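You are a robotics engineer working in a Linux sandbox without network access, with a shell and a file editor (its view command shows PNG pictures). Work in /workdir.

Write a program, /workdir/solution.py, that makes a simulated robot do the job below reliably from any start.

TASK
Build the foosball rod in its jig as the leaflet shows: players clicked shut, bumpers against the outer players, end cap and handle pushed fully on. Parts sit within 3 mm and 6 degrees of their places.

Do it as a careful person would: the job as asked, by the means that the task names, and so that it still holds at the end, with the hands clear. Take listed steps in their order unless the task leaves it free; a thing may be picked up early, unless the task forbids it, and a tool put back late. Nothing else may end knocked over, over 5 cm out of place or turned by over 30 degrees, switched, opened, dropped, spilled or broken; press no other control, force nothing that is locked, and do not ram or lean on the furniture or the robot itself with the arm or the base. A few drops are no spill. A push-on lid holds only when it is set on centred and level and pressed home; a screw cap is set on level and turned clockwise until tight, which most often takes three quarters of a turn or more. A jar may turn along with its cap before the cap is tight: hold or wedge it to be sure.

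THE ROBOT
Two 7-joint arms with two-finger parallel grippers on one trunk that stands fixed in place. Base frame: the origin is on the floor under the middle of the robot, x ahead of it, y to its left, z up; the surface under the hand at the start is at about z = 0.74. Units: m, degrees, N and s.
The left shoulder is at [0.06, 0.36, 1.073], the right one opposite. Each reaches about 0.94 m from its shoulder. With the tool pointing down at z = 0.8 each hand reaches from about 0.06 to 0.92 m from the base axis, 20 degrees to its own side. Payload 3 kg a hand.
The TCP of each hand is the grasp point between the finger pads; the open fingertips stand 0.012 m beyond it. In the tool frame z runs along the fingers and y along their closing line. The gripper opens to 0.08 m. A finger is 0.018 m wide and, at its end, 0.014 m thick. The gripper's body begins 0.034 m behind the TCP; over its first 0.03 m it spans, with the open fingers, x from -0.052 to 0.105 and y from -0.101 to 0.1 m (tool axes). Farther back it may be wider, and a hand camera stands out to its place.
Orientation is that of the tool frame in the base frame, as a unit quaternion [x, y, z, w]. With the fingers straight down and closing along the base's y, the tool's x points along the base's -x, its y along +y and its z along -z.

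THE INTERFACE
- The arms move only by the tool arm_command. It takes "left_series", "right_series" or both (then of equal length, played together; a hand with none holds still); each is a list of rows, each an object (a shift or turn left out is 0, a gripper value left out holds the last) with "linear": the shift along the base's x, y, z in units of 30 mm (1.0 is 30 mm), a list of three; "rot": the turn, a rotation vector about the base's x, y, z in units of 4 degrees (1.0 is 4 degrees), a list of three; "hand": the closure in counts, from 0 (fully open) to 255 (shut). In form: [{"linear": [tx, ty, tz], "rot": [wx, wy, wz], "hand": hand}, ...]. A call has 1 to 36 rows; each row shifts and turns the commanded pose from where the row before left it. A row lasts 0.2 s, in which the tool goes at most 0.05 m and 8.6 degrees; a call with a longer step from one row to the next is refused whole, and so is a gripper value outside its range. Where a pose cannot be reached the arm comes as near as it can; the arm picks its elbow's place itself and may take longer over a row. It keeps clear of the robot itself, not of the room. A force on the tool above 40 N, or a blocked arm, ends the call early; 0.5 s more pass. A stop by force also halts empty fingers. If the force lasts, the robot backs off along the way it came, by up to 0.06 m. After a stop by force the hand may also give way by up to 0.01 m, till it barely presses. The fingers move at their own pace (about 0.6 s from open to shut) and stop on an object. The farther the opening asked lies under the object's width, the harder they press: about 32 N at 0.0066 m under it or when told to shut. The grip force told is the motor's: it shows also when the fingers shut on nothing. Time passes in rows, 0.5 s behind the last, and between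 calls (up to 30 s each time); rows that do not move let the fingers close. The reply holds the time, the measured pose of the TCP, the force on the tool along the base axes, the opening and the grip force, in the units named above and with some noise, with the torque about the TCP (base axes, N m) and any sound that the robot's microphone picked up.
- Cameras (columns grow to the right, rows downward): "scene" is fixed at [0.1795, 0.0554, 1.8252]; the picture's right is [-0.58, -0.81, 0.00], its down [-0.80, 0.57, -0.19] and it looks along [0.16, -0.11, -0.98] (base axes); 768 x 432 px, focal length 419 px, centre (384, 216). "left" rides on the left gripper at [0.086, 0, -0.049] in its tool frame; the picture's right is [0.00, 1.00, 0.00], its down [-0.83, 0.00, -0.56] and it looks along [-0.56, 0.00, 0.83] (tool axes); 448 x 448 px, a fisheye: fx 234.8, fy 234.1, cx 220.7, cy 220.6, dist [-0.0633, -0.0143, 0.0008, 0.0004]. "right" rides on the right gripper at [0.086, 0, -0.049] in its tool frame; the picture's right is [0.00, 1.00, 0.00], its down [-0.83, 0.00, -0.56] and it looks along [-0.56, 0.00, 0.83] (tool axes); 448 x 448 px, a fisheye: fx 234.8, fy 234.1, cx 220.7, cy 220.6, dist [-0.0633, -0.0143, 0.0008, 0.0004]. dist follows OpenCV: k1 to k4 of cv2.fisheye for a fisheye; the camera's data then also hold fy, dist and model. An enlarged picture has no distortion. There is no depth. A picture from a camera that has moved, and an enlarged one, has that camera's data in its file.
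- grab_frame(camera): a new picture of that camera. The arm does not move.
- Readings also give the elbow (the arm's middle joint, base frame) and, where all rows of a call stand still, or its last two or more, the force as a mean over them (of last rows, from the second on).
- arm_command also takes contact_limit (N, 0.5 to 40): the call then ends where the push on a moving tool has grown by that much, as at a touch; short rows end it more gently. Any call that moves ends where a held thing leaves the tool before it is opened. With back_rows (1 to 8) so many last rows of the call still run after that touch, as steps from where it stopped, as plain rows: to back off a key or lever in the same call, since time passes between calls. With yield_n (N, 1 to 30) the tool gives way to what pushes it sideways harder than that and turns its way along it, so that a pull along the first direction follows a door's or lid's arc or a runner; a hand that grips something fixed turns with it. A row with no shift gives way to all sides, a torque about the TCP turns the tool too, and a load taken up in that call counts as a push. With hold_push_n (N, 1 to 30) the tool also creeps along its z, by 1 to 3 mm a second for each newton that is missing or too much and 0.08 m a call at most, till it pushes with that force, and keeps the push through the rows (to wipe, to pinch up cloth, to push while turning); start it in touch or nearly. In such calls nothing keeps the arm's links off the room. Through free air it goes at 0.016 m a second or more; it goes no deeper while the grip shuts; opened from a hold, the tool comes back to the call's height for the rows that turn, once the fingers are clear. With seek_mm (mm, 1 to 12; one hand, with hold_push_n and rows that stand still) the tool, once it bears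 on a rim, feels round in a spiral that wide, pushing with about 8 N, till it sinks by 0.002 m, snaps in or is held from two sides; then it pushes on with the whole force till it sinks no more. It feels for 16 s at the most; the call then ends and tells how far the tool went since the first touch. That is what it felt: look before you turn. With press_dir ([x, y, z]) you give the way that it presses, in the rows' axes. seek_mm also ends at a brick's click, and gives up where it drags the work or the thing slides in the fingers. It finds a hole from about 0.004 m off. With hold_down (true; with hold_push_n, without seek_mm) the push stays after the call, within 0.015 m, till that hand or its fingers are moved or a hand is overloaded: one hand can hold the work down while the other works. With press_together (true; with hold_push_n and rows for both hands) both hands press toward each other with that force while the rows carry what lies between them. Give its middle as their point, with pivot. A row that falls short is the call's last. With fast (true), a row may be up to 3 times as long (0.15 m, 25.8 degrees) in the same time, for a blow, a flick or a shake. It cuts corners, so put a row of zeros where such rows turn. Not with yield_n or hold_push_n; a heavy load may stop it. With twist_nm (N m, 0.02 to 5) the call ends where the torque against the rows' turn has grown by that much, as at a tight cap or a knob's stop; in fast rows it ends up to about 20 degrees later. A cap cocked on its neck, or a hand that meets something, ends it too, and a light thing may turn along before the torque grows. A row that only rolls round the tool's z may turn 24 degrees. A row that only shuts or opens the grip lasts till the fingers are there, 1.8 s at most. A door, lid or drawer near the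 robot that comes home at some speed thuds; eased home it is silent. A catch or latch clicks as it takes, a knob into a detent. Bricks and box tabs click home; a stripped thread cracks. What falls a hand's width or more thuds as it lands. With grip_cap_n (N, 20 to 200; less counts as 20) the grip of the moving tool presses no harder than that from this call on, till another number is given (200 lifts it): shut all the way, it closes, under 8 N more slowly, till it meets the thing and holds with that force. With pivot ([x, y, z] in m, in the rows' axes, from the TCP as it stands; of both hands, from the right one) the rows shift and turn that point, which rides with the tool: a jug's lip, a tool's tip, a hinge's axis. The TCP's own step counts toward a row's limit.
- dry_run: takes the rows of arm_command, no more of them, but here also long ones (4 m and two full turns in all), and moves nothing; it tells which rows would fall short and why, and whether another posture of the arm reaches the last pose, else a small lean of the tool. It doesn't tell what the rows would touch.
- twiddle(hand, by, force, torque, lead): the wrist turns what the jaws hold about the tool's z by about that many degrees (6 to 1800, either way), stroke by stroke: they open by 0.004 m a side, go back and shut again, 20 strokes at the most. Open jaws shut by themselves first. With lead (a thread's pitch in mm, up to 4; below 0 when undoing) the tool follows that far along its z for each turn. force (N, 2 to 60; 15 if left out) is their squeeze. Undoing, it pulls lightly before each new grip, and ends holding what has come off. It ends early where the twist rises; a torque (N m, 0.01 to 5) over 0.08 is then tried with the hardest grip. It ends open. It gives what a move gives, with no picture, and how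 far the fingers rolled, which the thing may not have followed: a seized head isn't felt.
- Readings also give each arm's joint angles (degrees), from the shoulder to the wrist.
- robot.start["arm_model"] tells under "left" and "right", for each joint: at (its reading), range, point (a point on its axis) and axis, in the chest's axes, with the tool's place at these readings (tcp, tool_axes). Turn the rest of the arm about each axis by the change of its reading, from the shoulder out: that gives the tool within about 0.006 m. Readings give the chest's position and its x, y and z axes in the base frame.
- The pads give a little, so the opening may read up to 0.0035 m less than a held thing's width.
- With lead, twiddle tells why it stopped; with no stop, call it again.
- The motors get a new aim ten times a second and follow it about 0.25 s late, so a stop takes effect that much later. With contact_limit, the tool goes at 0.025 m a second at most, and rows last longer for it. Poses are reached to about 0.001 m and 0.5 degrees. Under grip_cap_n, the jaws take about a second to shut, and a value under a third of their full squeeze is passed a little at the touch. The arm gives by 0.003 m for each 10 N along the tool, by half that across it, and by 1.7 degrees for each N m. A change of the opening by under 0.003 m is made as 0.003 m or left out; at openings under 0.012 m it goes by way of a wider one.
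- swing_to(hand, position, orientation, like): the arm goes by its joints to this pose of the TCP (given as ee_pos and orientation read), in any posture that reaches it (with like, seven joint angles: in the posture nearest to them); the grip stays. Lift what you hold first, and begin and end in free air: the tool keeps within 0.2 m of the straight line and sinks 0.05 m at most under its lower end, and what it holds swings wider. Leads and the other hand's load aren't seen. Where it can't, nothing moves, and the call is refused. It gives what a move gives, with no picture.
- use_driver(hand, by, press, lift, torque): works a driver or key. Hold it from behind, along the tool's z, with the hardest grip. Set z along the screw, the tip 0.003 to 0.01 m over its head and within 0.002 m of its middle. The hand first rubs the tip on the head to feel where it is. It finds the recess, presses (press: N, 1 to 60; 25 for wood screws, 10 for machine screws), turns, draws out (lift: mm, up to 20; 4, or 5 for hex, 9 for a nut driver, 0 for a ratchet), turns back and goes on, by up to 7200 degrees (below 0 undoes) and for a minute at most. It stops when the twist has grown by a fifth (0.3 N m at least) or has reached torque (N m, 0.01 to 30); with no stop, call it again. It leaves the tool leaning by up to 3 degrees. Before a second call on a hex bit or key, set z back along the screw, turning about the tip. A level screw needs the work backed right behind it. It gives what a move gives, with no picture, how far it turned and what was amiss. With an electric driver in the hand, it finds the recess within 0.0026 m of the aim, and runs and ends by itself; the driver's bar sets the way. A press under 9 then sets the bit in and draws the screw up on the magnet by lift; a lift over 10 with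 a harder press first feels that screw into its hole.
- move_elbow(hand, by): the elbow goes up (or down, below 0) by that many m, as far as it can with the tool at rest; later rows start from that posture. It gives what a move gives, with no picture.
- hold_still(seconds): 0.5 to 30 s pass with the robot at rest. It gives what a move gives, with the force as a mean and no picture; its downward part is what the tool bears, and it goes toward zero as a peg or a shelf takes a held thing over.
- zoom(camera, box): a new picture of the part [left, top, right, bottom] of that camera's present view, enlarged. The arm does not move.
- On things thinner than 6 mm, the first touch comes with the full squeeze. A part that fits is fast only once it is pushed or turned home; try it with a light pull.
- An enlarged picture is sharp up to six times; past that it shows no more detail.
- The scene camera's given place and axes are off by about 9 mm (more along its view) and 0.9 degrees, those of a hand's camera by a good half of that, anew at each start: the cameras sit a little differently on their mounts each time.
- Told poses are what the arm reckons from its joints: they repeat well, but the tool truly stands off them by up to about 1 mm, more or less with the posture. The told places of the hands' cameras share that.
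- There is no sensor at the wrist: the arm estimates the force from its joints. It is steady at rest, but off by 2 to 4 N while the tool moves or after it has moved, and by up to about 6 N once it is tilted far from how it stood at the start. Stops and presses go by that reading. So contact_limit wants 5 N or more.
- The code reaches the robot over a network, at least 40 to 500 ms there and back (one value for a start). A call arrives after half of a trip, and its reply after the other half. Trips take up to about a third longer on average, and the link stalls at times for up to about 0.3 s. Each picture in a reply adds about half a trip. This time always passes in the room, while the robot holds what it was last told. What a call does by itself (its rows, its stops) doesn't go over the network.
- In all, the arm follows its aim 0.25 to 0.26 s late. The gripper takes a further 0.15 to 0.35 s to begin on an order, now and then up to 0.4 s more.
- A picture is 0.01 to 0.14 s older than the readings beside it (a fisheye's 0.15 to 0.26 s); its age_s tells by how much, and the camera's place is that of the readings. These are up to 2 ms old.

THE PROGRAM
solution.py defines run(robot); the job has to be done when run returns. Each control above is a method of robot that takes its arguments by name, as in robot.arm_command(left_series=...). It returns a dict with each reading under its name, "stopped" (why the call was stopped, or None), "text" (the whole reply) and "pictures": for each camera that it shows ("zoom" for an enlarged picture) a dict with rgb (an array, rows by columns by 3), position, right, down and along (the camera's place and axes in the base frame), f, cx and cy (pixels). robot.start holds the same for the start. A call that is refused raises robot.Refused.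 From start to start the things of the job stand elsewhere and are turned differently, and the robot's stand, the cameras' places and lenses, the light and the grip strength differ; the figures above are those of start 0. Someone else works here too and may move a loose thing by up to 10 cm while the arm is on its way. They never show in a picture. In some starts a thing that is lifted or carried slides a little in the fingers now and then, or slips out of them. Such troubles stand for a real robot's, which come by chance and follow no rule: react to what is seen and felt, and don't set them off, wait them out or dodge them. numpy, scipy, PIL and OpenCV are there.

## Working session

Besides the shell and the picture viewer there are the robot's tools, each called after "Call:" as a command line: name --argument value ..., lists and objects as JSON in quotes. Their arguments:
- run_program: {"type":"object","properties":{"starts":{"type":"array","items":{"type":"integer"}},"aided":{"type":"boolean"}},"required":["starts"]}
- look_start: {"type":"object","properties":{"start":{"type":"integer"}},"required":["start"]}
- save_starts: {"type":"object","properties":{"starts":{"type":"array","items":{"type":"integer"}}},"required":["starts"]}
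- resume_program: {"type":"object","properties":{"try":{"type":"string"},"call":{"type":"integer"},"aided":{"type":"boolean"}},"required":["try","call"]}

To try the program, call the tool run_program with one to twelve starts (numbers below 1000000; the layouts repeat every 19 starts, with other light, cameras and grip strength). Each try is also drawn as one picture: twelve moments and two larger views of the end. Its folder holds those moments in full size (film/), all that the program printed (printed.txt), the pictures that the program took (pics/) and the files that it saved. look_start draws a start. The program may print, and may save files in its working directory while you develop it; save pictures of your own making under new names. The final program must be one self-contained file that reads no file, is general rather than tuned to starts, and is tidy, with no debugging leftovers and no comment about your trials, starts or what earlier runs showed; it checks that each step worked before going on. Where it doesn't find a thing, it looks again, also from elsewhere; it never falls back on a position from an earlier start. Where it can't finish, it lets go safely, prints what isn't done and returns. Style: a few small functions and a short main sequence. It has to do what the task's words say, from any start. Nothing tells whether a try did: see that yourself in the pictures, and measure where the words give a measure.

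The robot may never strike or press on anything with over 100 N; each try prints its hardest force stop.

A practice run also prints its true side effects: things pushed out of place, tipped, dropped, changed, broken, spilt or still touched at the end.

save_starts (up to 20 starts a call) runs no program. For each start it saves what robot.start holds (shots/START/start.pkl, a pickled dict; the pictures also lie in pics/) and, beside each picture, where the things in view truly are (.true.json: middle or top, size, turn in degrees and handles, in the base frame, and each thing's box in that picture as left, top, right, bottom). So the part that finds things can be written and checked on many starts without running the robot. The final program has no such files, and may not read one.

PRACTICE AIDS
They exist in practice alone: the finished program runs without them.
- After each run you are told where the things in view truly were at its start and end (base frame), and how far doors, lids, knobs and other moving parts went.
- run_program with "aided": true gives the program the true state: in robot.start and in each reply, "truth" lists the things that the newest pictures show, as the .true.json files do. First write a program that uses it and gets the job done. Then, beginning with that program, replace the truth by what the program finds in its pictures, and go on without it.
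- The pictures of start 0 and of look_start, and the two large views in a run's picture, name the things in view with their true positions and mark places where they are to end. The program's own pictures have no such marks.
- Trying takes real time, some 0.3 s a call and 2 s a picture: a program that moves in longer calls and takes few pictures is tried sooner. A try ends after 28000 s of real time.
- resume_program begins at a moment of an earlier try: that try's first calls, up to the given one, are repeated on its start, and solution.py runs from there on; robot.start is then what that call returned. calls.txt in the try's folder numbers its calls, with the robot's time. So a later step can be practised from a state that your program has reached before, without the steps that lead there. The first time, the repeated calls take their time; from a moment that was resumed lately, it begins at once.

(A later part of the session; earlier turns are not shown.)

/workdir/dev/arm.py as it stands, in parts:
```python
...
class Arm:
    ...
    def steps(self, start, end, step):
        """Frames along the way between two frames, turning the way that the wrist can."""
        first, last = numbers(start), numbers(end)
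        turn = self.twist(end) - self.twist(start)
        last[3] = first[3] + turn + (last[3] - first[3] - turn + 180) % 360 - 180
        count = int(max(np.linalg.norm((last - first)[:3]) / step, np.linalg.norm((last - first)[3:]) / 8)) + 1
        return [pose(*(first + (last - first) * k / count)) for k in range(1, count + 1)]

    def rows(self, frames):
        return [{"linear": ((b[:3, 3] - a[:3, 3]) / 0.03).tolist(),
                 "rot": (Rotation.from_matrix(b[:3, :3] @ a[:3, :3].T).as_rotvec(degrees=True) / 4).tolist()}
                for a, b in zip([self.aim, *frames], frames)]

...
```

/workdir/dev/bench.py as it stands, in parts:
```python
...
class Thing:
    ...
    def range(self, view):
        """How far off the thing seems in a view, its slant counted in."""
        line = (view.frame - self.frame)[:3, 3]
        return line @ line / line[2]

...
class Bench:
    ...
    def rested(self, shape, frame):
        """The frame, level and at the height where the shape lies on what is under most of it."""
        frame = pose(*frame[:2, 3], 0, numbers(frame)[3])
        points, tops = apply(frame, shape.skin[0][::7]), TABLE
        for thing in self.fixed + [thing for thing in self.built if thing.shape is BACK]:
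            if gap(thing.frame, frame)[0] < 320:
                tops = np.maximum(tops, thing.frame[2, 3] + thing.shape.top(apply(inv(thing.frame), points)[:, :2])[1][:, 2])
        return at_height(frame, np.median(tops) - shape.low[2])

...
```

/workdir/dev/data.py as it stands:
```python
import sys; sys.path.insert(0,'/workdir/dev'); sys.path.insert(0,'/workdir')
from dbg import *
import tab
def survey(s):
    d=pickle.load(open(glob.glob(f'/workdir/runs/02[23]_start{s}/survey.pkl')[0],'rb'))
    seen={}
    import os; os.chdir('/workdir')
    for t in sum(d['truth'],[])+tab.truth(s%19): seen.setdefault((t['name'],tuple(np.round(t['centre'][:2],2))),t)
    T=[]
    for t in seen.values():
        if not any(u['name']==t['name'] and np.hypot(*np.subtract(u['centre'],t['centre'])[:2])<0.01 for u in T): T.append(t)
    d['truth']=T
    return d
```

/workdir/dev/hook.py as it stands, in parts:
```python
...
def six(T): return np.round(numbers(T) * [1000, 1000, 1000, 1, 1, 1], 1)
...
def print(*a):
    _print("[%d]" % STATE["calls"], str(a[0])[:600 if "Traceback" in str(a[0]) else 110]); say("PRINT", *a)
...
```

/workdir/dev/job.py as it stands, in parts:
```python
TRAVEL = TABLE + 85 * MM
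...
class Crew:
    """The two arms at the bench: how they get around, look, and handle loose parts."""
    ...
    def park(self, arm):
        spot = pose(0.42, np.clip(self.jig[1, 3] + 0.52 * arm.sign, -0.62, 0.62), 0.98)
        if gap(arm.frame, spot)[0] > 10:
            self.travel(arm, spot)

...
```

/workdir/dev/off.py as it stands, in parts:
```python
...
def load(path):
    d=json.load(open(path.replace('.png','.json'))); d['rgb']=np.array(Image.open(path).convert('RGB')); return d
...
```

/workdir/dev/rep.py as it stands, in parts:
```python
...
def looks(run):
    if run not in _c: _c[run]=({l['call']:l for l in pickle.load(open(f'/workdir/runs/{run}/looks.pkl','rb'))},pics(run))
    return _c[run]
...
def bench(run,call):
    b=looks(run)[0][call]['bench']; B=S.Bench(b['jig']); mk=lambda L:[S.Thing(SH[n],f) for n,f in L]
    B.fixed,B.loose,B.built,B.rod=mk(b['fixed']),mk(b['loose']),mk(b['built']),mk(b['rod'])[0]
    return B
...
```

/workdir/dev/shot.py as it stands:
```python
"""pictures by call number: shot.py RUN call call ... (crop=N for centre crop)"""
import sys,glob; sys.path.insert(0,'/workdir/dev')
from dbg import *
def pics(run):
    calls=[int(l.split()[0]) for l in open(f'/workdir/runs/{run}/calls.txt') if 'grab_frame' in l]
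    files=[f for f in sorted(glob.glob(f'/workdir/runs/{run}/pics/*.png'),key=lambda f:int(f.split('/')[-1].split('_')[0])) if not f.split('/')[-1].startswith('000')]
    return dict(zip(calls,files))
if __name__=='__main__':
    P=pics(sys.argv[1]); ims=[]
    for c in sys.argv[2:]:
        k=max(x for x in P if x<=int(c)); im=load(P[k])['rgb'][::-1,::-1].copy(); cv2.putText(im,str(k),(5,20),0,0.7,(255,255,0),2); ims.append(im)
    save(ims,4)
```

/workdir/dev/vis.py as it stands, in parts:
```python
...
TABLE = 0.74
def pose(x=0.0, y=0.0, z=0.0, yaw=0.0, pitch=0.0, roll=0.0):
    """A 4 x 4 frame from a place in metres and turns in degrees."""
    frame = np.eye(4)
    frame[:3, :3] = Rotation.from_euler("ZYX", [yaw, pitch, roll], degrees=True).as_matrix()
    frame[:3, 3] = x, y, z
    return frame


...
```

```bash
cd /workdir/dev && python plan.py 2>&1 | cut -c1-330
```

```text
0 bacL(2) ->[-120  -80  -90] bacR(2) bacL(2) bacL(-57) ->[ 40 440 -45] bacL(2) | hanR(0) ->[ 120 -400   90] capL(0) ->[-60 360 -90] bumL(-2) ->[-60 260 -90] bumR(-2) ->[ 180 -340   90] rod280/0 rod-280/0 froR(18) froR(18) froR(18) bumL(-2) bumR(-2) capL(0) hanR(0) 2s
1 bacR(2) bacL(2) bacL(2) | hanR(0) ->[ 100 -400   90] bumL(-2) ->[-60 300 -90] bumR(-2) ->[ 100 -300   90] froR(18) ->[-140 -100   90] rod280/0 rod-280/0 froR(18) froR(18) froR(18) bumL(-2) bumR(-2) capL(0) hanR(0) 1s
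2 bacR(2) bacL(2) bacL(2f) | hanR(0) ->[ 100 -340   90] capL(0) ->[120 360 -90] bumR(-2) ->[  80 -240   90] rod280/0 rod-280/0 froR(18f) froR(18) froR(18) bumL(-2) bumR(-2) capL(0) hanR(0) 1s
3 bacR(2) bacL(2) bacL(2) | hanR(0) ->[ 120 -360   90] capL(0) ->[100 340 -90] bumL(-2) ->[-60 260 -90] bumR(-2) ->[ -60 -340   90] rod280/0 rod-280/0 froR(18) froR(18) froR(18) bumL(-2) bumR(-2) capL(0) hanR(0) 1s
4 bacR(2) bacL(2) bacL(2) | hanR(0) ->[ 120 -360   90] capL(0) ->[-20 380 -90] bumL(-2) ->[-60 260 -90] bumR(-2) ->[ 180 -340   90] froR(18) ->[ -40 -400    0] rod280/0 rod-280/0 froR(18f) froR(18) froR(18) bumL(-2) bumR(-2) capL(0) hanR(0) 1s
5 bacR(-57) ->[-140  120   90] bacR(2) bacL(2) bacL(2) | hanR(0) ->[  60 -400   90] capL(0) ->[-20 380 -90] bumL(-2) ->[-60 260 -90] bumR(-2) ->[-120 -200   90] froR(18) ->[-140  -60   90] rod280/0 rod-300/0 froR(18) froR(18) froR(18) bumL(-2) bumR(-2) capL(0) hanR(0) 1s
6 bacR(2) bacL(2) bacL(2) | hanR(0) ->[ 120 -400   90] capL(0) ->[  0 400 -90] bumL(0) ->[-60 260 -90] bumR(-2) ->[ -60 -300   90] froL(-57) ->[-120  200  -90] rod320/0 rod-280/0 froL(18) froR(18) froR(18f) bumL(-2) bumR(-2) capL(0) hanR(0) 1s
7 bacL(2f) bacL(2) bacL(2) | hanR(0) ->[ 120 -380   90] froR(18) ->[-120 -200   90] froR(18) ->[ -60 -340  -90] rod280/0 rod-280/10 froR(18) froR(18) froR(18) bumL(-2) bumR(-2) capL(0) hanR(0) 1s
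8 bacR(2) bacL(2) bacL(2) | hanR(0) ->[ 120 -440   90] capL(0) ->[-100  360  -90] bumR(-2) ->[-120 -180   90] rod280/0 rod-280/0 froR(18) froR(18) froR(18) bumL(-2) bumR(-2) capL(0) hanR(0) 1s
9 bacL(2) bacL(2f) bacL(2) | capL(0) ->[-60 340 -90] bumL(-2) ->[-80 260 -90] froR(18) ->[-140  -60   90] rod280/0 rod-280/0 froR(18) froR(18) froR(18) bumL(-2) bumR(-2) capL(0) hanR(0) 1s
10 bacR(2) bacL(2 slide25) bacL(2) | hanR(0) ->[ 100 -320   90] bumL(-2) ->[ 60 260 -90] bumR(-2) ->[ 100 -220   90] froR(18) ->[-120 -160  -90] froR(2) ->[-140 -300   90] rod280/0 rod-280/0 froR(18) froR(18) froR(18) bumL(-2) bumR(-2) capL(0) hanR(0) 1s
11 bacR(2) bacR(2) bacL(-57 slide45) ->[180 360 -90] bacL(2) | hanR(0) ->[ 100 -340   90] bumL(-2) ->[ 60 320 -90] bumR(-2) ->[ -60 -360   90] rod280/0 rod-280/0 froR(18n) froR(18) froR(18) bumL(-2) bumR(-2) capL(0) hanR(0) 1s
12 bacL(2) bacL(2f) bacL(2) | hanR(0) ->[  80 -460   90] capL(0) ->[100 360 -90] bumL(-2) ->[-60 240 -90] bumR(-2) ->[ -60 -300   90] rod280/0 rod-280/0 froR(18) froR(18) froR(18) bumL(-2) bumR(-2) capL(0) hanR(0) 1s
13 bacR(2) bacL(2) bacL(2) | hanR(0) ->[-100 -460   90] bumL(-2) ->[ 80 300 -90] froL(-40) ->[-120  200  -90] rod280/0 rod-280/0 froL(18) froR(18n) froR(18) bumL(-2) bumR(-2) capL(0) hanR(0) 1s
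14 bacR(2) bacL(2) bacL(-57 slide85) ->[100 360 -90] bacL(2) | hanR(0) ->[ 120 -420   90] capL(0) ->[-80 360 -90] bumL(-2) ->[-100  300  -90] bumR(-2) ->[ -60 -220   90] rod280/0 rod-280/0 froR(18) froR(18) froR(18) bumL(-2) bumR(-2) capL(0) hanR(0) 1s
15 bacR(2f) bacL(2) bacL(32 slide35) ->[180 420 -90] bacL(2) | hanR(0) ->[ -60 -360   90] bumL(-2) ->[-80 300 -90] bumR(-2) ->[ -60 -240   90] froR(18) ->[-140  -80   90] rod280/0 rod-280/0 froR(18) froR(18) froR(18) bumL(-2) bumR(-2) capL(0) hanR(0) 1s
16 bacL(2f) ->[-140  200   90] bacR(2) bacL(2) bacL(-57 slide25) ->[100 320 -90] bacL(2) | hanR(0) ->[ 100 -460   90] capL(0) ->[-100  320  -90] bumL(-2) ->[-80 220 -90] bumR(-2) ->[ -40 -400   90] rod280/0 rod-280/0 froR(18) froR(18) froR(18) bumL(-2) bumR(-2) capL(0) hanR(0) 1s
17 bacR(2) bacL(2) bacL(2) | hanR(0) ->[ 120 -460   90] bumR(-2) ->[ -60 -300   90] rod280/0 rod-280/0 froR(18) froR(18) froR(18) bumL(-2) bumR(-2) capL(0) hanR(0) 1s
18 bacL(2f) ->[-140  200   90] bacR(2) bacL(2 slide95) bacL(2) | hanR(0) ->[  80 -360   90] capL(0) ->[-60 360 -90] bumL(-2) ->[-100  280  -90] bumR(-2) ->[ -80 -280   90] froR(-57) ->[ 160 -320   90] rod280/0 rod-280/0 froR(18) froR(18) froR(18) bumL(-2) bumR(-2) capL(0) hanR(0) 2s
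```

Call:
run_program --starts '[0,1,2,3,4,5,6,7,8,9]' --aided true

```text
start 0: the program ran to its end; ended at 286 s after 223 calls; force stops 0; side effects: none; picture: runs/028_start0/film.png
truly, at the start (base frame, m): player back middle [0.372, 0.227, 0.748], turned -76.0 degrees; player back middle [0.554, 0.283, 0.748], turned 89.0 degrees; player back middle [0.402, 0.117, 0.748], turned 98.0 degrees; steel rod middle [0.625, -0.127, 0.768], turned 3.0 degrees; rubber bumper middle [0.523, 0.117, 0.757], turned 95.0 degrees; rubber bumper middle [0.526, -0.379, 0.757], turned 9.0 degrees; end cap middle [0.516, 0.203, 0.756], turned -85.0 degrees; striped player front middle [0.438, -0.432, 0.745], turned -66.0 degrees; striped player front middle [0.384, -0.354, 0.745], turned -79.0 degrees; striped player front middle [0.447, -0.56, 0.745], turned -161.0 degrees; rod handle middle [0.543, -0.48, 0.76], turned 100.0 degrees; short parts rest middle [0.52, 0.161, 0.744], turned -85.0 degrees; rod rest middle [0.625, -0.127, 0.754], turned -87.0 degrees; long parts rest middle [0.538, -0.448, 0.744], turned -81.0 degrees; lid middle [0.97, 0.39, 0.893], turned -80.0 degrees; leaflet middle [0.803, -0.09, 0.873], turned -97.0 degrees
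truly, at the end (base frame, m): player back middle [0.498, -0.15, 0.778], turned -90.0 degrees; player back middle [0.498, -0.02, 0.778], turned -89.0 degrees; player back middle [0.498, -0.28, 0.778], turned -90.0 degrees; steel rod middle [0.625, -0.127, 0.768], turned 3.0 degrees; rubber bumper middle [0.523, 0.117, 0.757], turned 95.0 degrees; rubber bumper middle [0.526, -0.379, 0.757], turned 9.0 degrees; end cap middle [0.516, 0.203, 0.756], turned -85.0 degrees; striped player front middle [0.438, -0.432, 0.745], turned -66.0 degrees; striped player front middle [0.384, -0.354, 0.745], turned -79.0 degrees; striped player front middle [0.447, -0.56, 0.745], turned -161.0 degrees; rod handle middle [0.543, -0.48, 0.76], turned 100.0 degrees; long parts rest middle [0.538, -0.448, 0.744], turned -81.0 degrees; short parts rest middle [0.52, 0.161, 0.744], turned -85.0 degrees
[149] making room for the rod: the handle does not lie as expected
[155] making room for the rod: a part still lies in the rod's way
[161] making room for the rod: a part still lies in the rod's way
[167] making room for the rod: a part still lies in the rod's way
[173] making room for the rod: a part still lies in the rod's way
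[179] making room for the rod: a part still lies in the rod's way
[185] making room for the rod: a part still lies in the rod's way
[191] making room for the rod: a part still lies in the rod's way
[197] making room for the rod: a part still lies in the rod's way
[203] making room for the rod: a part still lies in the rod's way
[209] making room for the rod: a part still lies in the rod's way
[215] making room for the rod: a part still lies in the rod's way
[222] Not done: making room for the rod, rod, player front, player front, player front, bumpers, end cap and handle,

start 1: the program ran to its end; ended at 331 s after 206 calls; force stops 0; side effects: none; picture: runs/028_start1/film.png
truly, at the start (base frame, m): player back middle [0.378, 0.046, 0.748], turned 143.0 degrees; player back middle [0.386, 0.305, 0.748], turned 97.0 degrees; player back middle [0.41, 0.471, 0.748], turned 155.0 degrees; steel rod middle [0.629, 0.095, 0.768], turned -4.0 degrees; rubber bumper middle [0.538, 0.308, 0.757], turned 113.0 degrees; rubber bumper middle [0.539, -0.303, 0.757], turned -3.0 degrees; end cap middle [0.504, 0.388, 0.756], turned -67.0 degrees; striped player front middle [0.39, -0.416, 0.745], turned 56.0 degrees; striped player front middle [0.4, -0.274, 0.745], turned -20.0 degrees; striped player front middle [0.353, -0.123, 0.745], turned -150.0 degrees; rod handle middle [0.533, -0.405, 0.76], turned 88.0 degrees; leaflet middle [0.793, -0.062, 0.873], turned -88.0 degrees; short parts rest middle [0.521, 0.349, 0.744], turned -67.0 degrees; rod rest middle [0.63, 0.095, 0.754], turned -94.0 degrees; long parts rest middle [0.535, -0.373, 0.744], turned -93.0 degrees
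truly, at the end (base frame, m): player back middle [0.498, -0.13, 0.778], turned -90.0 degrees; player back middle [0.475, 0.045, 0.762], turned -105.0 degrees; player back middle [0.498, 0.0, 0.778], turned -90.0 degrees; steel rod middle [0.629, 0.095, 0.768], turned -4.0 degrees; rubber bumper middle [0.538, 0.308, 0.757], turned 113.0 degrees; rubber bumper middle [0.539, -0.303, 0.757], turned -3.0 degrees; end cap middle [0.504, 0.388, 0.756], turned -67.0 degrees; striped player front middle [0.39, -0.416, 0.745], turned 56.0 degrees; striped player front middle [0.4, -0.274, 0.745], turned -20.0 degrees; striped player front middle [0.353, -0.123, 0.745], turned -150.0 degrees; rod handle middle [0.533, -0.405, 0.76], turned 88.0 degrees; long parts rest middle [0.535, -0.373, 0.744], turned -93.0 degrees; short parts rest middle [0.521, 0.349, 0.744], turned -67.0 degrees
[80] player back: the part has left the fingers
[109] player back: there is no way to take a player back
[118] player back: there is no way to take a player back
[126] player back: there is no way to take a player back
[134] player back: there is no way to take a player back
[142] player back: there is no way to take a player back
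[150] player back: there is no way to take a player back
[158] player back: there is no way to take a player back
[166] player back: there is no way to take a player back
[174] player back: there is no way to take a player back
[182] player back: there is no way to take a player back
[190] player back: there is no way to take a player back
[198] player back: there is no way to take a player back
[205] Not done: player back, making room for the rod, rod, player front, player front, player front, bumpers, end ca

start 2: the program ran to its end; ended at 286 s after 211 calls; force stops 0; side effects: none; picture: runs/028_start2/film.png
truly, at the start (base frame, m): player back middle [0.334, -0.019, 0.748], turned 43.0 degrees; player back middle [0.352, 0.1, 0.748], turned -82.0 degrees; player back middle [0.366, 0.19, 0.748], turned 30.0 degrees; steel rod middle [0.624, -0.26, 0.768], turned 3.0 degrees; rubber bumper middle [0.518, 0.07, 0.757], turned 95.0 degrees; rubber bumper middle [0.467, -0.442, 0.757], turned 10.0 degrees; end cap middle [0.511, 0.157, 0.756], turned -85.0 degrees; striped player front middle [0.339, -0.433, 0.745], turned 121.0 degrees; striped player front middle [0.364, -0.519, 0.745], turned -92.0 degrees; striped player front middle [0.458, -0.688, 0.745], turned -5.0 degrees; rod handle middle [0.486, -0.543, 0.76], turned 101.0 degrees; short parts rest middle [0.515, 0.115, 0.744], turned -85.0 degrees; long parts rest middle [0.48, -0.511, 0.744], turned -80.0 degrees; rod rest middle [0.625, -0.26, 0.754], turned -87.0 degrees; leaflet middle [0.8, -0.22, 0.873], turned -90.0 degrees
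truly, at the end (base frame, m): player back middle [0.448, -0.33, 0.778], turned -90.0 degrees; player back middle [0.448, -0.2, 0.778], turned -90.0 degrees; player back middle [0.448, -0.07, 0.778], turned -90.0 degrees; steel rod middle [0.624, -0.26, 0.768], turned 3.0 degrees; rubber bumper middle [0.518, 0.07, 0.757], turned 95.0 degrees; rubber bumper middle [0.467, -0.442, 0.757], turned 10.0 degrees; end cap middle [0.511, 0.157, 0.756], turned -85.0 degrees; striped player front middle [0.339, -0.433, 0.745], turned 121.0 degrees; striped player front middle [0.364, -0.519, 0.745], turned -92.0 degrees; striped player front middle [0.458, -0.688, 0.745], turned -5.0 degrees; rod handle middle [0.486, -0.543, 0.76], turned 101.0 degrees; long parts rest middle [0.48, -0.511, 0.744], turned -80.0 degrees; short parts rest middle [0.515, 0.115, 0.744], turned -85.0 degrees
[46] player back: the player back does not lie as expected
[137] making room for the rod: a part still lies in the rod's way
[143] making room for the rod: a part still lies in the rod's way
[149] making room for the rod: a part still lies in the rod's way
[155] making room for the rod: a part still lies in the rod's way
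[161] making room for the rod: a part still lies in the rod's way
[167] making room for the rod: a part still lies in the rod's way
[173] making room for the rod: a part still lies in the rod's way
[179] making room for the rod: a part still lies in the rod's way
[185] making room for the rod: a part still lies in the rod's way
[191] making room for the rod: a part still lies in the rod's way
[197] making room for the rod: a part still lies in the rod's way
[203] making room for the rod: a part still lies in the rod's way
[210] Not done: making room for the rod, rod, player front, player front, player front, bumpers, end cap and handle,

start 3: the program ran to its end; ended at 376 s after 357 calls; force stops 0; side effects: none; picture: runs/028_start3/film.png
truly, at the start (base frame, m): player back middle [0.331, -0.052, 0.748], turned -60.0 degrees; player back middle [0.32, 0.244, 0.748], turned -57.0 degrees; player back middle [0.428, 0.463, 0.748], turned -173.0 degrees; steel rod middle [0.596, -0.125, 0.768], turned 8.0 degrees; rubber bumper middle [0.497, 0.182, 0.757], turned 94.0 degrees; rubber bumper middle [0.498, -0.32, 0.757], turned 2.0 degrees; end cap middle [0.492, 0.269, 0.756], turned -86.0 degrees; striped player front middle [0.309, -0.197, 0.745], turned 11.0 degrees; striped player front middle [0.358, -0.554, 0.745], turned 135.0 degrees; striped player front middle [0.345, -0.326, 0.745], turned -134.0 degrees; rod handle middle [0.503, -0.422, 0.76], turned 93.0 degrees; short parts rest middle [0.494, 0.227, 0.744], turned -86.0 degrees; rod rest middle [0.597, -0.124, 0.754], turned -82.0 degrees; long parts rest middle [0.502, -0.39, 0.744], turned -88.0 degrees; leaflet middle [0.801, -0.069, 0.873], turned -87.0 degrees
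truly, at the end (base frame, m): player back middle [0.448, -0.18, 0.778], turned -90.0 degrees; player back middle [0.32, 0.244, 0.748], turned -57.0 degrees; player back middle [0.448, -0.05, 0.778], turned -90.0 degrees; steel rod middle [0.596, -0.125, 0.768], turned 8.0 degrees; rubber bumper middle [0.497, 0.182, 0.757], turned 94.0 degrees; rubber bumper middle [0.498, -0.32, 0.757], turned 2.0 degrees; end cap middle [0.492, 0.269, 0.756], turned -86.0 degrees; striped player front middle [0.309, -0.197, 0.745], turned 11.0 degrees; striped player front middle [0.358, -0.554, 0.745], turned 135.0 degrees; striped player front middle [0.345, -0.326, 0.745], turned -134.0 degrees; rod handle middle [0.503, -0.422, 0.76], turned 93.0 degrees; short parts rest middle [0.494, 0.227, 0.744], turned -86.0 degrees; long parts rest middle [0.502, -0.39, 0.744], turned -88.0 degrees; rod rest middle [0.597, -0.124, 0.754], turned -82.0 degrees
[69] player back: the arm fell short
[79] player back: the arm fell short
[89] player back: the arm fell short
[99] player back: the arm fell short
[129] player back: the arm fell short
[136] player back: the arm fell short
[143] player back: the arm fell short
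[150] player back: the arm fell short
[157] player back: the arm fell short
[164] player back: the arm fell short
[171] player back: the arm fell short
[178] player back: the arm fell short
[185] player back: the arm fell short
[192] player back: the arm fell short
[199] player back: the arm fell short
[206] player back: the arm fell short
[213] clearing the hands: the arm fell short
[226] clearing the hands: the arm fell short
[239] clearing the hands: the arm fell short
[252] clearing the hands: the arm fell short
[265] clearing the hands: the arm fell short
[278] clearing the hands: the arm fell short
[291] clearing the hands: the arm fell short
[304] clearing the hands: the arm fell short
[317] clearing the hands: the arm fell short
[330] clearing the hands: the arm fell short
[343] clearing the hands: the arm fell short
[356] clearing the hands: the arm fell short
[356] Not done: player back, making room for the rod, rod, player front, player front, player front, bumpers, end ca

start 4: the program ran to its end; ended at 661 s after 398 calls; force stops 0; side effects: none; picture: runs/028_start4/film.png
truly, at the start (base frame, m): player back middle [0.37, -0.124, 0.748], turned 34.0 degrees; player back middle [0.429, 0.223, 0.748], turned -74.0 degrees; player back middle [0.359, 0.062, 0.748], turned 152.0 degrees; steel rod middle [0.622, 0.019, 0.768], turned 2.0 degrees; rubber bumper middle [0.534, 0.211, 0.757], turned 83.0 degrees; rubber bumper middle [0.554, -0.298, 0.757], turned 3.0 degrees; end cap middle [0.544, 0.298, 0.756], turned -97.0 degrees; striped player front middle [0.408, -0.325, 0.745], turned 128.0 degrees; striped player front middle [0.395, -0.551, 0.745], turned 48.0 degrees; striped player front middle [0.496, -0.394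, 0.745], turned -175.0 degrees; rod handle middle [0.56, -0.4, 0.76], turned 95.0 degrees; rod rest middle [0.623, 0.019, 0.754], turned -88.0 degrees; long parts rest middle [0.559, -0.368, 0.744], turned -87.0 degrees; short parts rest middle [0.539, 0.256, 0.744], turned -97.0 degrees; leaflet middle [0.827, -0.129, 0.873], turned -76.0 degrees
truly, at the end (base frame, m): player back middle [0.498, -0.18, 0.778], turned -90.0 degrees; player back middle [0.469, 0.23, 0.748], turned 0.0 degrees; player back middle [0.498, -0.05, 0.778], turned -90.0 degrees; steel rod middle [0.622, 0.019, 0.768], turned 2.0 degrees; rubber bumper middle [0.534, 0.211, 0.757], turned 44.0 degrees; rubber bumper middle [0.554, -0.298, 0.757], turned 3.0 degrees; end cap middle [0.544, 0.298, 0.756], turned -97.0 degrees; striped player front middle [0.408, -0.325, 0.745], turned 128.0 degrees; striped player front middle [0.395, -0.551, 0.745], turned 48.0 degrees; striped player front middle [0.496, -0.394, 0.745], turned -175.0 degrees; rod handle middle [0.56, -0.4, 0.76], turned 95.0 degrees; short parts rest middle [0.539, 0.256, 0.744], turned -97.0 degrees; long parts rest middle [0.559, -0.368, 0.744], turned -87.0 degrees
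[70] player back: the player back is no longer under the hand
[112] player back: the part has left the fingers
[126] player back: the player back is no longer under the hand
[167] player back: the player back is not seen in the fingers
[171] player back: the part has left the fingers
[189] player back: the fingers did not shut on the part
[219] player back: the player back is no longer under the hand
[258] player back: the player back is not seen in the fingers
[298] player back: the player back is not seen in the fingers
[331] player back: the player back is no longer under the hand
[362] player back: the player back is no longer under the hand
[376] player back: the player back is no longer under the hand
[390] player back: the player back is no longer under the hand
[397] Not done: player back, making room for the rod, rod, player front, player front, player front, bumpers, end ca

start 5: the program ran to its end; ended at 849 s after 480 calls; force stops 0; side effects: none; picture: runs/028_start5/film.png
truly, at the start (base frame, m): player back middle [0.487, 0.002, 0.748], turned -19.0 degrees; player back middle [0.473, 0.224, 0.748], turned 2.0 degrees; player back middle [0.531, 0.384, 0.748], turned 14.0 degrees; steel rod middle [0.717, -0.071, 0.768], turned 0.0 degrees; rubber bumper middle [0.646, 0.153, 0.757], turned 90.0 degrees; rubber bumper middle [0.608, -0.334, 0.757], turned -17.0 degrees; end cap middle [0.645, 0.239, 0.756], turned -90.0 degrees; striped player front middle [0.463, -0.16, 0.745], turned -139.0 degrees; striped player front middle [0.475, -0.56, 0.745], turned 150.0 degrees; striped player front middle [0.492, -0.409, 0.745], turned -178.0 degrees; rod handle middle [0.58, -0.433, 0.76], turned 75.0 degrees; long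 parts rest middle [0.589, -0.401, 0.744], turned -107.0 degrees; short parts rest middle [0.645, 0.198, 0.744], turned -90.0 degrees; rod rest middle [0.718, -0.071, 0.754], turned -90.0 degrees; leaflet middle [0.915, -0.133, 0.873], turned -97.0 degrees
truly, at the end (base frame, m): player back middle [0.598, -0.23, 0.778], turned -90.0 degrees; player back middle [0.598, -0.1, 0.778], turned -90.0 degrees; player back middle [0.598, 0.03, 0.778], turned -90.0 degrees; steel rod middle [0.61, -0.1, 0.781], turned 0.0 degrees; rubber bumper middle [0.646, 0.153, 0.757], turned 90.0 degrees; rubber bumper middle [0.656, -0.294, 0.752], turned 80.0 degrees; end cap middle [0.645, 0.239, 0.756], turned -90.0 degrees; striped player front middle [0.598, 0.029, 0.787], turned -89.0 degrees; striped player front middle [0.598, -0.23, 0.787], turned -90.0 degrees; striped player front middle [0.598, -0.1, 0.787], turned -90.0 degrees; rod handle middle [0.675, -0.459, 0.755], turned 179.0 degrees; long parts rest middle [0.587, -0.412, 0.744], turned -105.0 degrees; short parts rest middle [0.645, 0.198, 0.744], turned -90.0 degrees
[134] making room for the rod: the handle does not lie as expected
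[143] making room for the rod: the handle does not lie as expected
[152] making room for the rod: the handle does not lie as expected
[295] bumpers: there is no way to take a bumper
[318] bumpers: there is no way to take a bumper
[332] bumpers: there is no way to take a bumper
[346] bumpers: there is no way to take a bumper
[360] bumpers: there is no way to take a bumper
[374] bumpers: there is no way to take a bumper
[388] bumpers: there is no way to take a bumper
[415] bumpers: there is no way to take a bumper
[430] bumpers: there is no way to take a bumper
[444] bumpers: there is no way to take a bumper
[458] bumpers: there is no way to take a bumper
[472] bumpers: there is no way to take a bumper
[479] Not done: bumpers, end cap and handle, closing up the bumpers

start 6: the program ran to its end; ended at 348 s after 243 calls; force stops 0; side effects: none; picture: runs/028_start6/film.png
truly, at the start (base frame, m): player back middle [0.264, -0.189, 0.748], turned 135.0 degrees; player back middle [0.369, 0.103, 0.748], turned -36.0 degrees; player back middle [0.366, 0.269, 0.748], turned 7.0 degrees; steel rod middle [0.527, -0.118, 0.768], turned 0.0 degrees; rubber bumper middle [0.462, 0.082, 0.757], turned 94.0 degrees; rubber bumper middle [0.425, -0.441, 0.757], turned 12.0 degrees; end cap middle [0.457, 0.169, 0.756], turned -86.0 degrees; striped player front middle [0.304, -0.623, 0.745], turned 97.0 degrees; striped player front middle [0.622, -0.411, 0.745], turned -164.0 degrees; striped player front middle [0.299, -0.352, 0.745], turned -103.0 degrees; rod handle middle [0.446, -0.541, 0.76], turned 103.0 degrees; long parts rest middle [0.44, -0.509, 0.744], turned -78.0 degrees; short parts rest middle [0.46, 0.127, 0.744], turned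 -86.0 degrees; leaflet middle [0.691, -0.049, 0.873], turned -87.0 degrees; rod rest middle [0.528, -0.118, 0.754], turned -90.0 degrees
truly, at the end (base frame, m): player back middle [0.264, -0.189, 0.748], turned 135.0 degrees; player back middle [0.369, 0.112, 0.748], turned -30.0 degrees; player back middle [0.369, 0.269, 0.748], turned 7.0 degrees; steel rod middle [0.527, -0.118, 0.768], turned 0.0 degrees; rubber bumper middle [0.462, 0.082, 0.757], turned 94.0 degrees; rubber bumper middle [0.425, -0.441, 0.757], turned 12.0 degrees; end cap middle [0.457, 0.169, 0.756], turned -86.0 degrees; striped player front middle [0.304, -0.623, 0.745], turned 97.0 degrees; striped player front middle [0.622, -0.411, 0.745], turned -164.0 degrees; striped player front middle [0.299, -0.352, 0.745], turned -103.0 degrees; rod handle middle [0.446, -0.541, 0.76], turned 103.0 degrees; long parts rest middle [0.44, -0.509, 0.744], turned -78.0 degrees; short parts rest middle [0.46, 0.127, 0.744], turned -86.0 degrees
[44] player back: the arm fell short
[51] player back: the arm fell short
[59] player back: the arm fell short
[66] player back: the arm fell short
[84] player back: the arm fell short
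[104] player back: the part has left the fingers
[125] player back: the arm fell short
[146] player back: the arm fell short
[168] player back: the arm fell short
[189] player back: the arm fell short
[210] player back: the arm fell short
[231] player back: the arm fell short
[242] Not done: player back, player back, player back, making room for the rod, rod, player front, player front, pla

start 7: the program ran to its end; ended at 1271 s after 628 calls; force stops 0; side effects: none; picture: runs/028_start7/film.png
truly, at the start (base frame, m): player back middle [0.448, 0.293, 0.748], turned 35.0 degrees; player back middle [0.341, 0.303, 0.748], turned 146.0 degrees; player back middle [0.501, 0.482, 0.748], turned -8.0 degrees; steel rod middle [0.649, 0.053, 0.768], turned -3.0 degrees; rubber bumper middle [0.572, 0.292, 0.757], turned 88.0 degrees; rubber bumper middle [0.58, -0.226, 0.757], turned -7.0 degrees; end cap middle [0.574, 0.379, 0.756], turned -92.0 degrees; striped player front middle [0.4, -0.203, 0.745], turned 21.0 degrees; striped player front middle [0.425, -0.477, 0.745], turned -91.0 degrees; striped player front middle [0.462, -0.334, 0.745], turned -9.0 degrees; rod handle middle [0.57, -0.328, 0.76], turned 85.0 degrees; short parts rest middle [0.573, 0.337, 0.744], turned -92.0 degrees; rod rest middle [0.65, 0.053, 0.754], turned -93.0 degrees; long parts rest middle [0.574, -0.295, 0.744], turned -97.0 degrees; leaflet middle [0.806, -0.101, 0.873], turned -88.0 degrees
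truly, at the end (base frame, m): player back middle [0.498, -0.13, 0.778], turned -90.0 degrees; player back middle [0.498, 0.0, 0.778], turned -90.0 degrees; player back middle [0.498, 0.13, 0.778], turned -90.0 degrees; steel rod middle [0.51, 0.001, 0.781], turned 0.0 degrees; rubber bumper middle [0.572, 0.292, 0.757], turned 88.0 degrees; rubber bumper middle [0.58, -0.226, 0.757], turned -7.0 degrees; end cap middle [0.574, 0.379, 0.756], turned -92.0 degrees; striped player front middle [0.498, 0.13, 0.787], turned -90.0 degrees; striped player front middle [0.498, -0.13, 0.787], turned -90.0 degrees; striped player front middle [0.498, 0.0, 0.787], turned -89.0 degrees; rod handle middle [0.57, -0.328, 0.76], turned 87.0 degrees; short parts rest middle [0.573, 0.337, 0.744], turned -92.0 degrees; long parts rest middle [0.574, -0.295, 0.744], turned -97.0 degrees
[247] bumpers: there is no way to take a bumper
[280] bumpers: there is no way to take a bumper
[314] bumpers: there is no way to take a bumper
[348] bumpers: there is no way to take a bumper
[382] bumpers: there is no way to take a bumper
[416] bumpers: there is no way to take a bumper
[450] bumpers: there is no way to take a bumper
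[484] bumpers: there is no way to take a bumper
[518] bumpers: there is no way to take a bumper
[552] bumpers: there is no way to take a bumper
[586] bumpers: there is no way to take a bumper
[620] bumpers: there is no way to take a bumper
[627] Not done: bumpers, end cap and handle, closing up the bumpers

start 8: the program ran to its end; ended at 224 s after 184 calls; force stops 0; side effects: none; picture: runs/028_start8/film.png
truly, at the start (base frame, m): player back middle [0.266, -0.019, 0.748], turned -121.0 degrees; player back middle [0.391, 0.464, 0.748], turned 87.0 degrees; player back middle [0.272, 0.17, 0.748], turned 173.0 degrees; steel rod middle [0.521, 0.02, 0.768], turned -1.0 degrees; rubber bumper middle [0.347, 0.25, 0.757], turned 77.0 degrees; rubber bumper middle [0.453, -0.228, 0.757], turned 2.0 degrees; end cap middle [0.367, 0.334, 0.756], turned -103.0 degrees; striped player front middle [0.347, -0.239, 0.745], turned 110.0 degrees; striped player front middle [0.554, -0.301, 0.745], turned 177.0 degrees; striped player front middle [0.332, -0.363, 0.745], turned -115.0 degrees; rod handle middle [0.457, -0.331, 0.76], turned 93.0 degrees; leaflet middle [0.698, 0.032, 0.873], turned -94.0 degrees; short parts rest middle [0.357, 0.294, 0.744], turned -103.0 degrees; long parts rest middle [0.456, -0.298, 0.744], turned -88.0 degrees; rod rest middle [0.522, 0.02, 0.754], turned -91.0 degrees; pencil middle [0.85, -0.48, 0.744], turned -62.0 degrees
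truly, at the end (base frame, m): player back middle [0.398, -0.13, 0.778], turned -90.0 degrees; player back middle [0.398, 0.129, 0.778], turned -90.0 degrees; player back middle [0.398, 0.0, 0.778], turned -90.0 degrees; steel rod middle [0.521, 0.02, 0.768], turned -1.0 degrees; rubber bumper middle [0.347, 0.25, 0.757], turned 77.0 degrees; rubber bumper middle [0.453, -0.228, 0.757], turned 2.0 degrees; end cap middle [0.367, 0.334, 0.756], turned -103.0 degrees; striped player front middle [0.347, -0.239, 0.745], turned 110.0 degrees; striped player front middle [0.554, -0.301, 0.745], turned 177.0 degrees; striped player front middle [0.332, -0.363, 0.745], turned -115.0 degrees; rod handle middle [0.457, -0.331, 0.76], turned 93.0 degrees; long parts rest middle [0.456, -0.298, 0.744], turned -88.0 degrees; short parts rest middle [0.357, 0.294, 0.744], turned -103.0 degrees
[110] making room for the rod: a part still lies in the rod's way
[116] making room for the rod: a part still lies in the rod's way
[122] making room for the rod: a part still lies in the rod's way
[128] making room for the rod: a part still lies in the rod's way
[134] making room for the rod: a part still lies in the rod's way
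[140] making room for the rod: a part still lies in the rod's way
[146] making room for the rod: a part still lies in the rod's way
[152] making room for the rod: a part still lies in the rod's way
[158] making room for the rod: a part still lies in the rod's way
[164] making room for the rod: a part still lies in the rod's way
[170] making room for the rod: a part still lies in the rod's way
[176] making room for the rod: a part still lies in the rod's way
[183] Not done: making room for the rod, rod, player front, player front, player front, bumpers, end cap and handle,

start 9: the program ran to its end; ended at 1284 s after 677 calls; force stops 0; side effects: none; picture: runs/028_start9/film.png
truly, at the start (base frame, m): player back middle [0.363, 0.112, 0.748], turned -150.0 degrees; player back middle [0.432, 0.319, 0.748], turned 62.0 degrees; player back middle [0.29, 0.11, 0.748], turned 2.0 degrees; steel rod middle [0.568, -0.051, 0.768], turned -1.0 degrees; rubber bumper middle [0.451, 0.107, 0.757], turned 83.0 degrees; rubber bumper middle [0.584, -0.452, 0.757], turned -27.0 degrees; end cap middle [0.463, 0.193, 0.756], turned -97.0 degrees; striped player front middle [0.348, -0.386, 0.745], turned 147.0 degrees; striped player front middle [0.324, -0.189, 0.745], turned 23.0 degrees; striped player front middle [0.448, -0.588, 0.745], turned 1.0 degrees; rod handle middle [0.538, -0.544, 0.76], turned 64.0 degrees; leaflet middle [0.793, -0.252, 0.873], turned -103.0 degrees; short parts rest middle [0.457, 0.152, 0.744], turned -97.0 degrees; rod rest middle [0.569, -0.051, 0.754], turned -91.0 degrees; long parts rest middle [0.553, -0.515, 0.744], turned -117.0 degrees; lid middle [0.92, 0.39, 0.893], turned -80.0 degrees
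truly, at the end (base frame, m): player back middle [0.447, -0.28, 0.778], turned -90.0 degrees; player back middle [0.448, -0.02, 0.778], turned -90.0 degrees; player back middle [0.448, -0.15, 0.778], turned -90.0 degrees; steel rod middle [0.46, -0.15, 0.781], turned 0.0 degrees; rubber bumper middle [0.451, 0.107, 0.757], turned 83.0 degrees; rubber bumper middle [0.584, -0.452, 0.757], turned -27.0 degrees; end cap middle [0.463, 0.193, 0.756], turned -97.0 degrees; striped player front middle [0.448, -0.15, 0.787], turned -89.0 degrees; striped player front middle [0.448, -0.02, 0.787], turned -91.0 degrees; striped player front middle [0.447, -0.28, 0.787], turned -90.0 degrees; rod handle middle [0.538, -0.544, 0.76], turned 67.0 degrees; long parts rest middle [0.553, -0.515, 0.744], turned -117.0 degrees; short parts rest middle [0.457, 0.152, 0.744], turned -97.0 degrees
[228] bumpers: there is no way to take a bumper
[269] bumpers: there is no way to take a bumper
[309] bumpers: there is no way to take a bumper
[349] bumpers: there is no way to take a bumper
[389] bumpers: there is no way to take a bumper
[429] bumpers: there is no way to take a bumper
[469] bumpers: there is no way to take a bumper
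[509] bumpers: there is no way to take a bumper
[549] bumpers: there is no way to take a bumper
[589] bumpers: there is no way to take a bumper
[629] bumpers: there is no way to take a bumper
[669] bumpers: there is no way to take a bumper
[676] Not done: bumpers, end cap and handle, closing up the bumpers
```

```bash
cd /workdir && cat > lg.sh <<'E'
#!/bin/bash
# lg.sh RUN [from] [to] : log lines by call number
awk -v a=${2:-0} -v b=${3:-99999} '{c=substr($1,2)+0} c>=a && c<=b' /workdir/runs/$1/log.txt | sed 's/  */ /g; s/\[ /[/g; s/player //g' | cut -c1-${W:-150}
E
chmod +x lg.sh; ./lg.sh 028_start8 43 43; ./lg.sh 028_start0 43 43 | grep -v "back\|front"; ./lg.sh 028_start0 144 150; echo; ./lg.sh 028_start6 43 90 | grep -v " new "
```

```text
[145 208s] fit confirm back d [0.2 0.9 0.1 0.4 -0.6 -0.8] share 0.78 err [-0.3 0.8 0. ] yaw -0.5 tilt 0
[145 208s] fit jig_in jig d [0.3 0.8 0.2 0. 0. 0. ] share 0.90 
[145 208s] STEP making room for the rod
[145 208s] take handle [33.7 -331.4 15. 98.9 0. 0. ] right grip [28. 0.] open 46 slide [0. 0. 0.]
[149 216s] PRINT making room for the rod: the handle does not lie as expected
[149 216s] recover 

[44 75s] PRINT back: the arm fell short
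[44 75s] recover 
[50 80s] take back [-154.4 -47.4 0. -135. 0. 0. ] right grip [2.5 0. ] open 46 slide [0. 0. 0.]
[51 82s] PRINT back: the arm fell short
[51 82s] recover 
[57 86s] take back [-154.4 -47.4 0. -135. 0. 0. ] left grip [2.5 0. ] open 46 slide [0. 0. 0.]
[59 95s] PRINT back: the arm fell short
[59 95s] recover 
[65 100s] take back [-154.4 -47.4 0. -135. 0. 0. ] left grip [2.5 0. ] open 46 slide [0. 0. 0.]
[66 101s] PRINT back: the arm fell short
[66 101s] recover 
[72 106s] take back [-32.2 262.8 0. 54. 0. 0. ] left grip [2.5 0. ] open 46 slide [0. 0. 0.]
[77 115s] fit take back d [0.3 0.1 0. 0.1 0. 0. ] share 0.71 err [0.6 1.3 0. ] yaw 0.2 tilt 0
[80 118s] feel 8 False l left [0.6 -0.1 -0.1] F [-0.5 1.5 0.1]
[84 126s] PRINT back: the arm fell short
[84 126s] recover 
[87 128s] lay_down back [-32.4 263.8 0. 54. 0. 0. ]
[90 134s] feel 6 True l left [-0.5 0.4 0.8] F [-0.5 -0.2 -0.8]
```

```bash
cd /workdir && ./lg.sh 028_start0 42 42 | grep -v "back\|front"; cd dev; python - <<'E'
from rep import *
run='028_start0'; L=looks(run)[0]; c=max(k for k in L if k<=149)
B=bench(run,c)
for t in B.fixed: print(t.shape.name,six(t.frame))
for t in B.loose: print(t.shape.name,six(t.frame),six(B.rested(t.shape,t.frame))[2])
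E
```

```text
[42 66s] new handle [33.7 -331.4 15. 98.9 0. 0. ] err [1.2 -1.5 -5. ] yaw -1.0 tilt 90
[42 66s] new end cap [8.3 351.4 10.5 -78.8 0. 0. ] err [1.7 -1.6 -5.5] yaw 6.3 tilt 89
[42 66s] new bumper [15.3 268.4 12. -91. 0. 0. ] err [1.8 1.4 -5. ] yaw -5.9 tilt 90
[42 66s] new bumper [17.3 -229.1 12. 98.5 0. 0. ] err [1.7 -0.1 -5. ] yaw -0.4 tilt 90
jig [ 509.98 -150.08  740.      0.09    0.      0.  ]
rod rest [ 626.68 -126.06  740.      3.52    0.      0.  ]
leaflet [707.7  -74.99 740.    -7.5    0.     0.  ]
long rest [ 540.09 -447.82  740.     99.57    0.      0.  ]
short rest [519.74 162.26 740.    94.92   0.     0.  ]
player front [ 450.01 -427.39  740.     24.31    0.      0.  ] 740.0
player front [ 395.84 -351.65  740.     10.71    0.      0.  ] 740.0
player front [ 451.17 -571.38  740.    -71.21    0.      0.  ] 740.0
handle [ 544.19 -481.47  755.     98.98    0.      0.  ] 755.0
end cap [518.21 193.91 750.5  -83.84   0.     0.  ] 750.5
bumper [524.82 118.37 752.   -90.91   0.     0.  ] 752.0
bumper [ 527.65 -379.13  752.     98.57    0.      0.  ] 752.0
```

```bash
cd /workdir && sed -i 's/frame = pose(\*frame\[:2, 3\], 0, numbers(frame)\[3\])/frame = pose(*frame[:2, 3], TABLE, numbers(frame)[3])/' dev/bench.py && ./lg.sh 028_start3 42 137 | grep -v " new \| fit \|feel\|recover"; python - <<'E'
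import pickle
s=pickle.load(open('/workdir/shots/0/start.pkl','rb'))
import numpy as np
for side in ('left','right'):
    m=s['arm_model'][side]; print(side,{k:v for k,v in m.items() if k!='joints'})
    for j in m.get('joints',[]): print('  ',j)
E
grep -n "dry_run" dev/*.py | head -5
```

```text
[42 66s] STEP back
[42 66s] take back [-118.6 3. 0. 30.1 0. 0. ] right grip [2.5 0. ] open 46 slide [0. 0. 0.]
[64 96s] STEP back
[64 96s] take back [-129.8 299.2 0. 32.8 0. 0. ] left grip [2.5 0. ] open 46 slide [0. 0. 0.]
[69 106s] PRINT back: the arm fell short
[75 112s] take back [-130.3 299.9 0. 33. 0. 0. ] left grip [2.5 0. ] open 46 slide [0. 0. 0.]
[79 116s] PRINT back: the arm fell short
[85 122s] take back [-130.1 300. 0. 32.9 0. 0. ] left grip [2.5 180. ] open 46 slide [0. 0. 0.]
[89 132s] PRINT back: the arm fell short
[95 138s] take back [-129.8 299.6 0. 32.9 0. 0. ] left grip [2.5 180. ] open 46 slide [0. 0. 0.]
[99 142s] PRINT back: the arm fell short
[105 148s] take back [-30.3 499.3 0. -82.8 0. 0. ] left grip [2.5 0. ] open 46 slide [0. 0. 0.]
[128 176s] STEP back
[128 176s] take back [-129.8 299.6 0. 33. 0. 0. ] left grip [2.5 0. ] open 46 slide [0. 0. 0.]
[129 178s] PRINT back: the arm fell short
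[135 184s] take back [-129.8 299.6 0. 33. 0. 0. ] left grip [2.5 0. ] open 46 slide [0. 0. 0.]
[136 185s] PRINT back: the arm fell short
left {'at': [9.06, 12.1, 4.89, 105.27, -1.17, 62.68, 14.36], 'range': [[-164.0, 164.0], [-99.0, 99.0], [-164.0, 164.0], [6.0, 174.0], [-164.0, 164.0], [-33.0, 179.0], [-209.0, 119.0]], 'point': [[0.06, 0.36, 0.0], [0.06, 0.36, 0.0], [0.1254, 0.3496, 0.309], [0.2037, 0.33, 0.2918], [0.5712, 0.2375, 0.1888], [0.5712, 0.2375, 0.1888], [0.6565, 0.2157, 0.0818]], 'axis': [[0.0, 0.0, -1.0], [0.1575, 0.9875, 0.0], [-0.2069, 0.033, -0.9778], [0.2391, 0.9708, -0.0178], [-0.8607, 0.2204, 0.4589], [0.2483, 0.9687, 0.0003], [-0.0001, -0.0003, 1.0]], 'slides': [False, False, False, False, False, False, False], 'tcp': [0.6565, 0.2158, -0.0182], 'tool_axes': [[-1.0, 0.0004, -0.0001], [0.0004, 1.0, 0.0003], [0.0001, 0.0003, -1.0]]}
right {'at': [5.6, -12.43, 4.73, 129.32, 1.16, 63.11, 9.71], 'range': [[-164.0, 164.0], [-99.0, 99.0], [-164.0, 164.0], [6.0, 174.0], [-164.0, 164.0], [-33.0, 179.0], [-209.0, 119.0]], 'point': [[0.06, -0.36, 0.0], [0.06, -0.36, 0.0], [-0.0077, -0.3666, 0.3086], [0.0716, -0.352, 0.3263], [0.4456, -0.2864, 0.2259], [0.4456, -0.2864, 0.2259], [0.5322, -0.2715, 0.1189]], 'axis': [[0.0, 0.0, 1.0], [-0.0977, 0.9952, 0.0], [-0.2142, -0.021, 0.9766], [-0.1775, 0.984, -0.0178], [0.8788, 0.1503, -0.4529], [-0.1685, 0.9857, 0.0003], [-0.0007, 0.0002, -1.0]], 'slides': [False, False, False, False, False, False, False], 'tcp': [0.5322, -0.2715, 0.0189], 'tool_axes': [[-1.0, 0.0001, 0.0007], [0.0001, 1.0, 0.0002], [-0.0007, 0.0002, -1.0]]}
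dev/exp2.py:15:                text = robot.dry_run(left_series=left.rows(left.steps(left.frame, t, 0.04)))["text"]
```

```bash
cd /workdir && cat > dev/exp15.py <<'E'

def run(robot):
    import pickle
    crew = Crew(robot); crew.jig = pose(0.51, -0.1, TABLE)
    for arm in crew.arms: crew.park(arm)
    arm = crew.left; out = []
    def dry(frames):
        return robot.dry_run(left_series=arm.rows(frames))["text"]
    for az in range(-120, 61, 20):
        for rel in (-130, -60, 0, 60):
            u = np.array([np.cos(np.radians(az)), np.sin(np.radians(az))])
            at = lambda r, z: pose(*(arm.shoulder[:2] + r * u), z, az + rel)
            lead = arm.steps(arm.aim, at(0.46, TRAVEL), 1)
            lead = [lead[len(lead) // 2], lead[-1]]
            frames = lead + [at(r, 0.755) for r in np.arange(0.46, 0.125, -0.01)]
            out.append(("in", az, rel, dry(frames)))
    for x in (0.22, 0.26, 0.3, 0.35, 0.41, 0.46, 0.51, 0.61):
        for yaw in (-135, -90, 0, 45):
            at = lambda y, z: pose(x, y, z, yaw)
            frames = [pose(0.5, 0.1, TRAVEL, yaw / 2), at(0.0, TRAVEL)] + [at(y, 0.755) for y in np.arange(0, -0.495, -0.015)]
            out.append(("across", x, yaw, dry(frames)))
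    pickle.dump(out, open("dry.pkl", "wb"))
    print(out[0], out[9], out[-9])
E
cat dev/vis.py dev/arm.py dev/bench.py dev/job.py dev/exp15.py > solution.py
```

```text
(no output)
```

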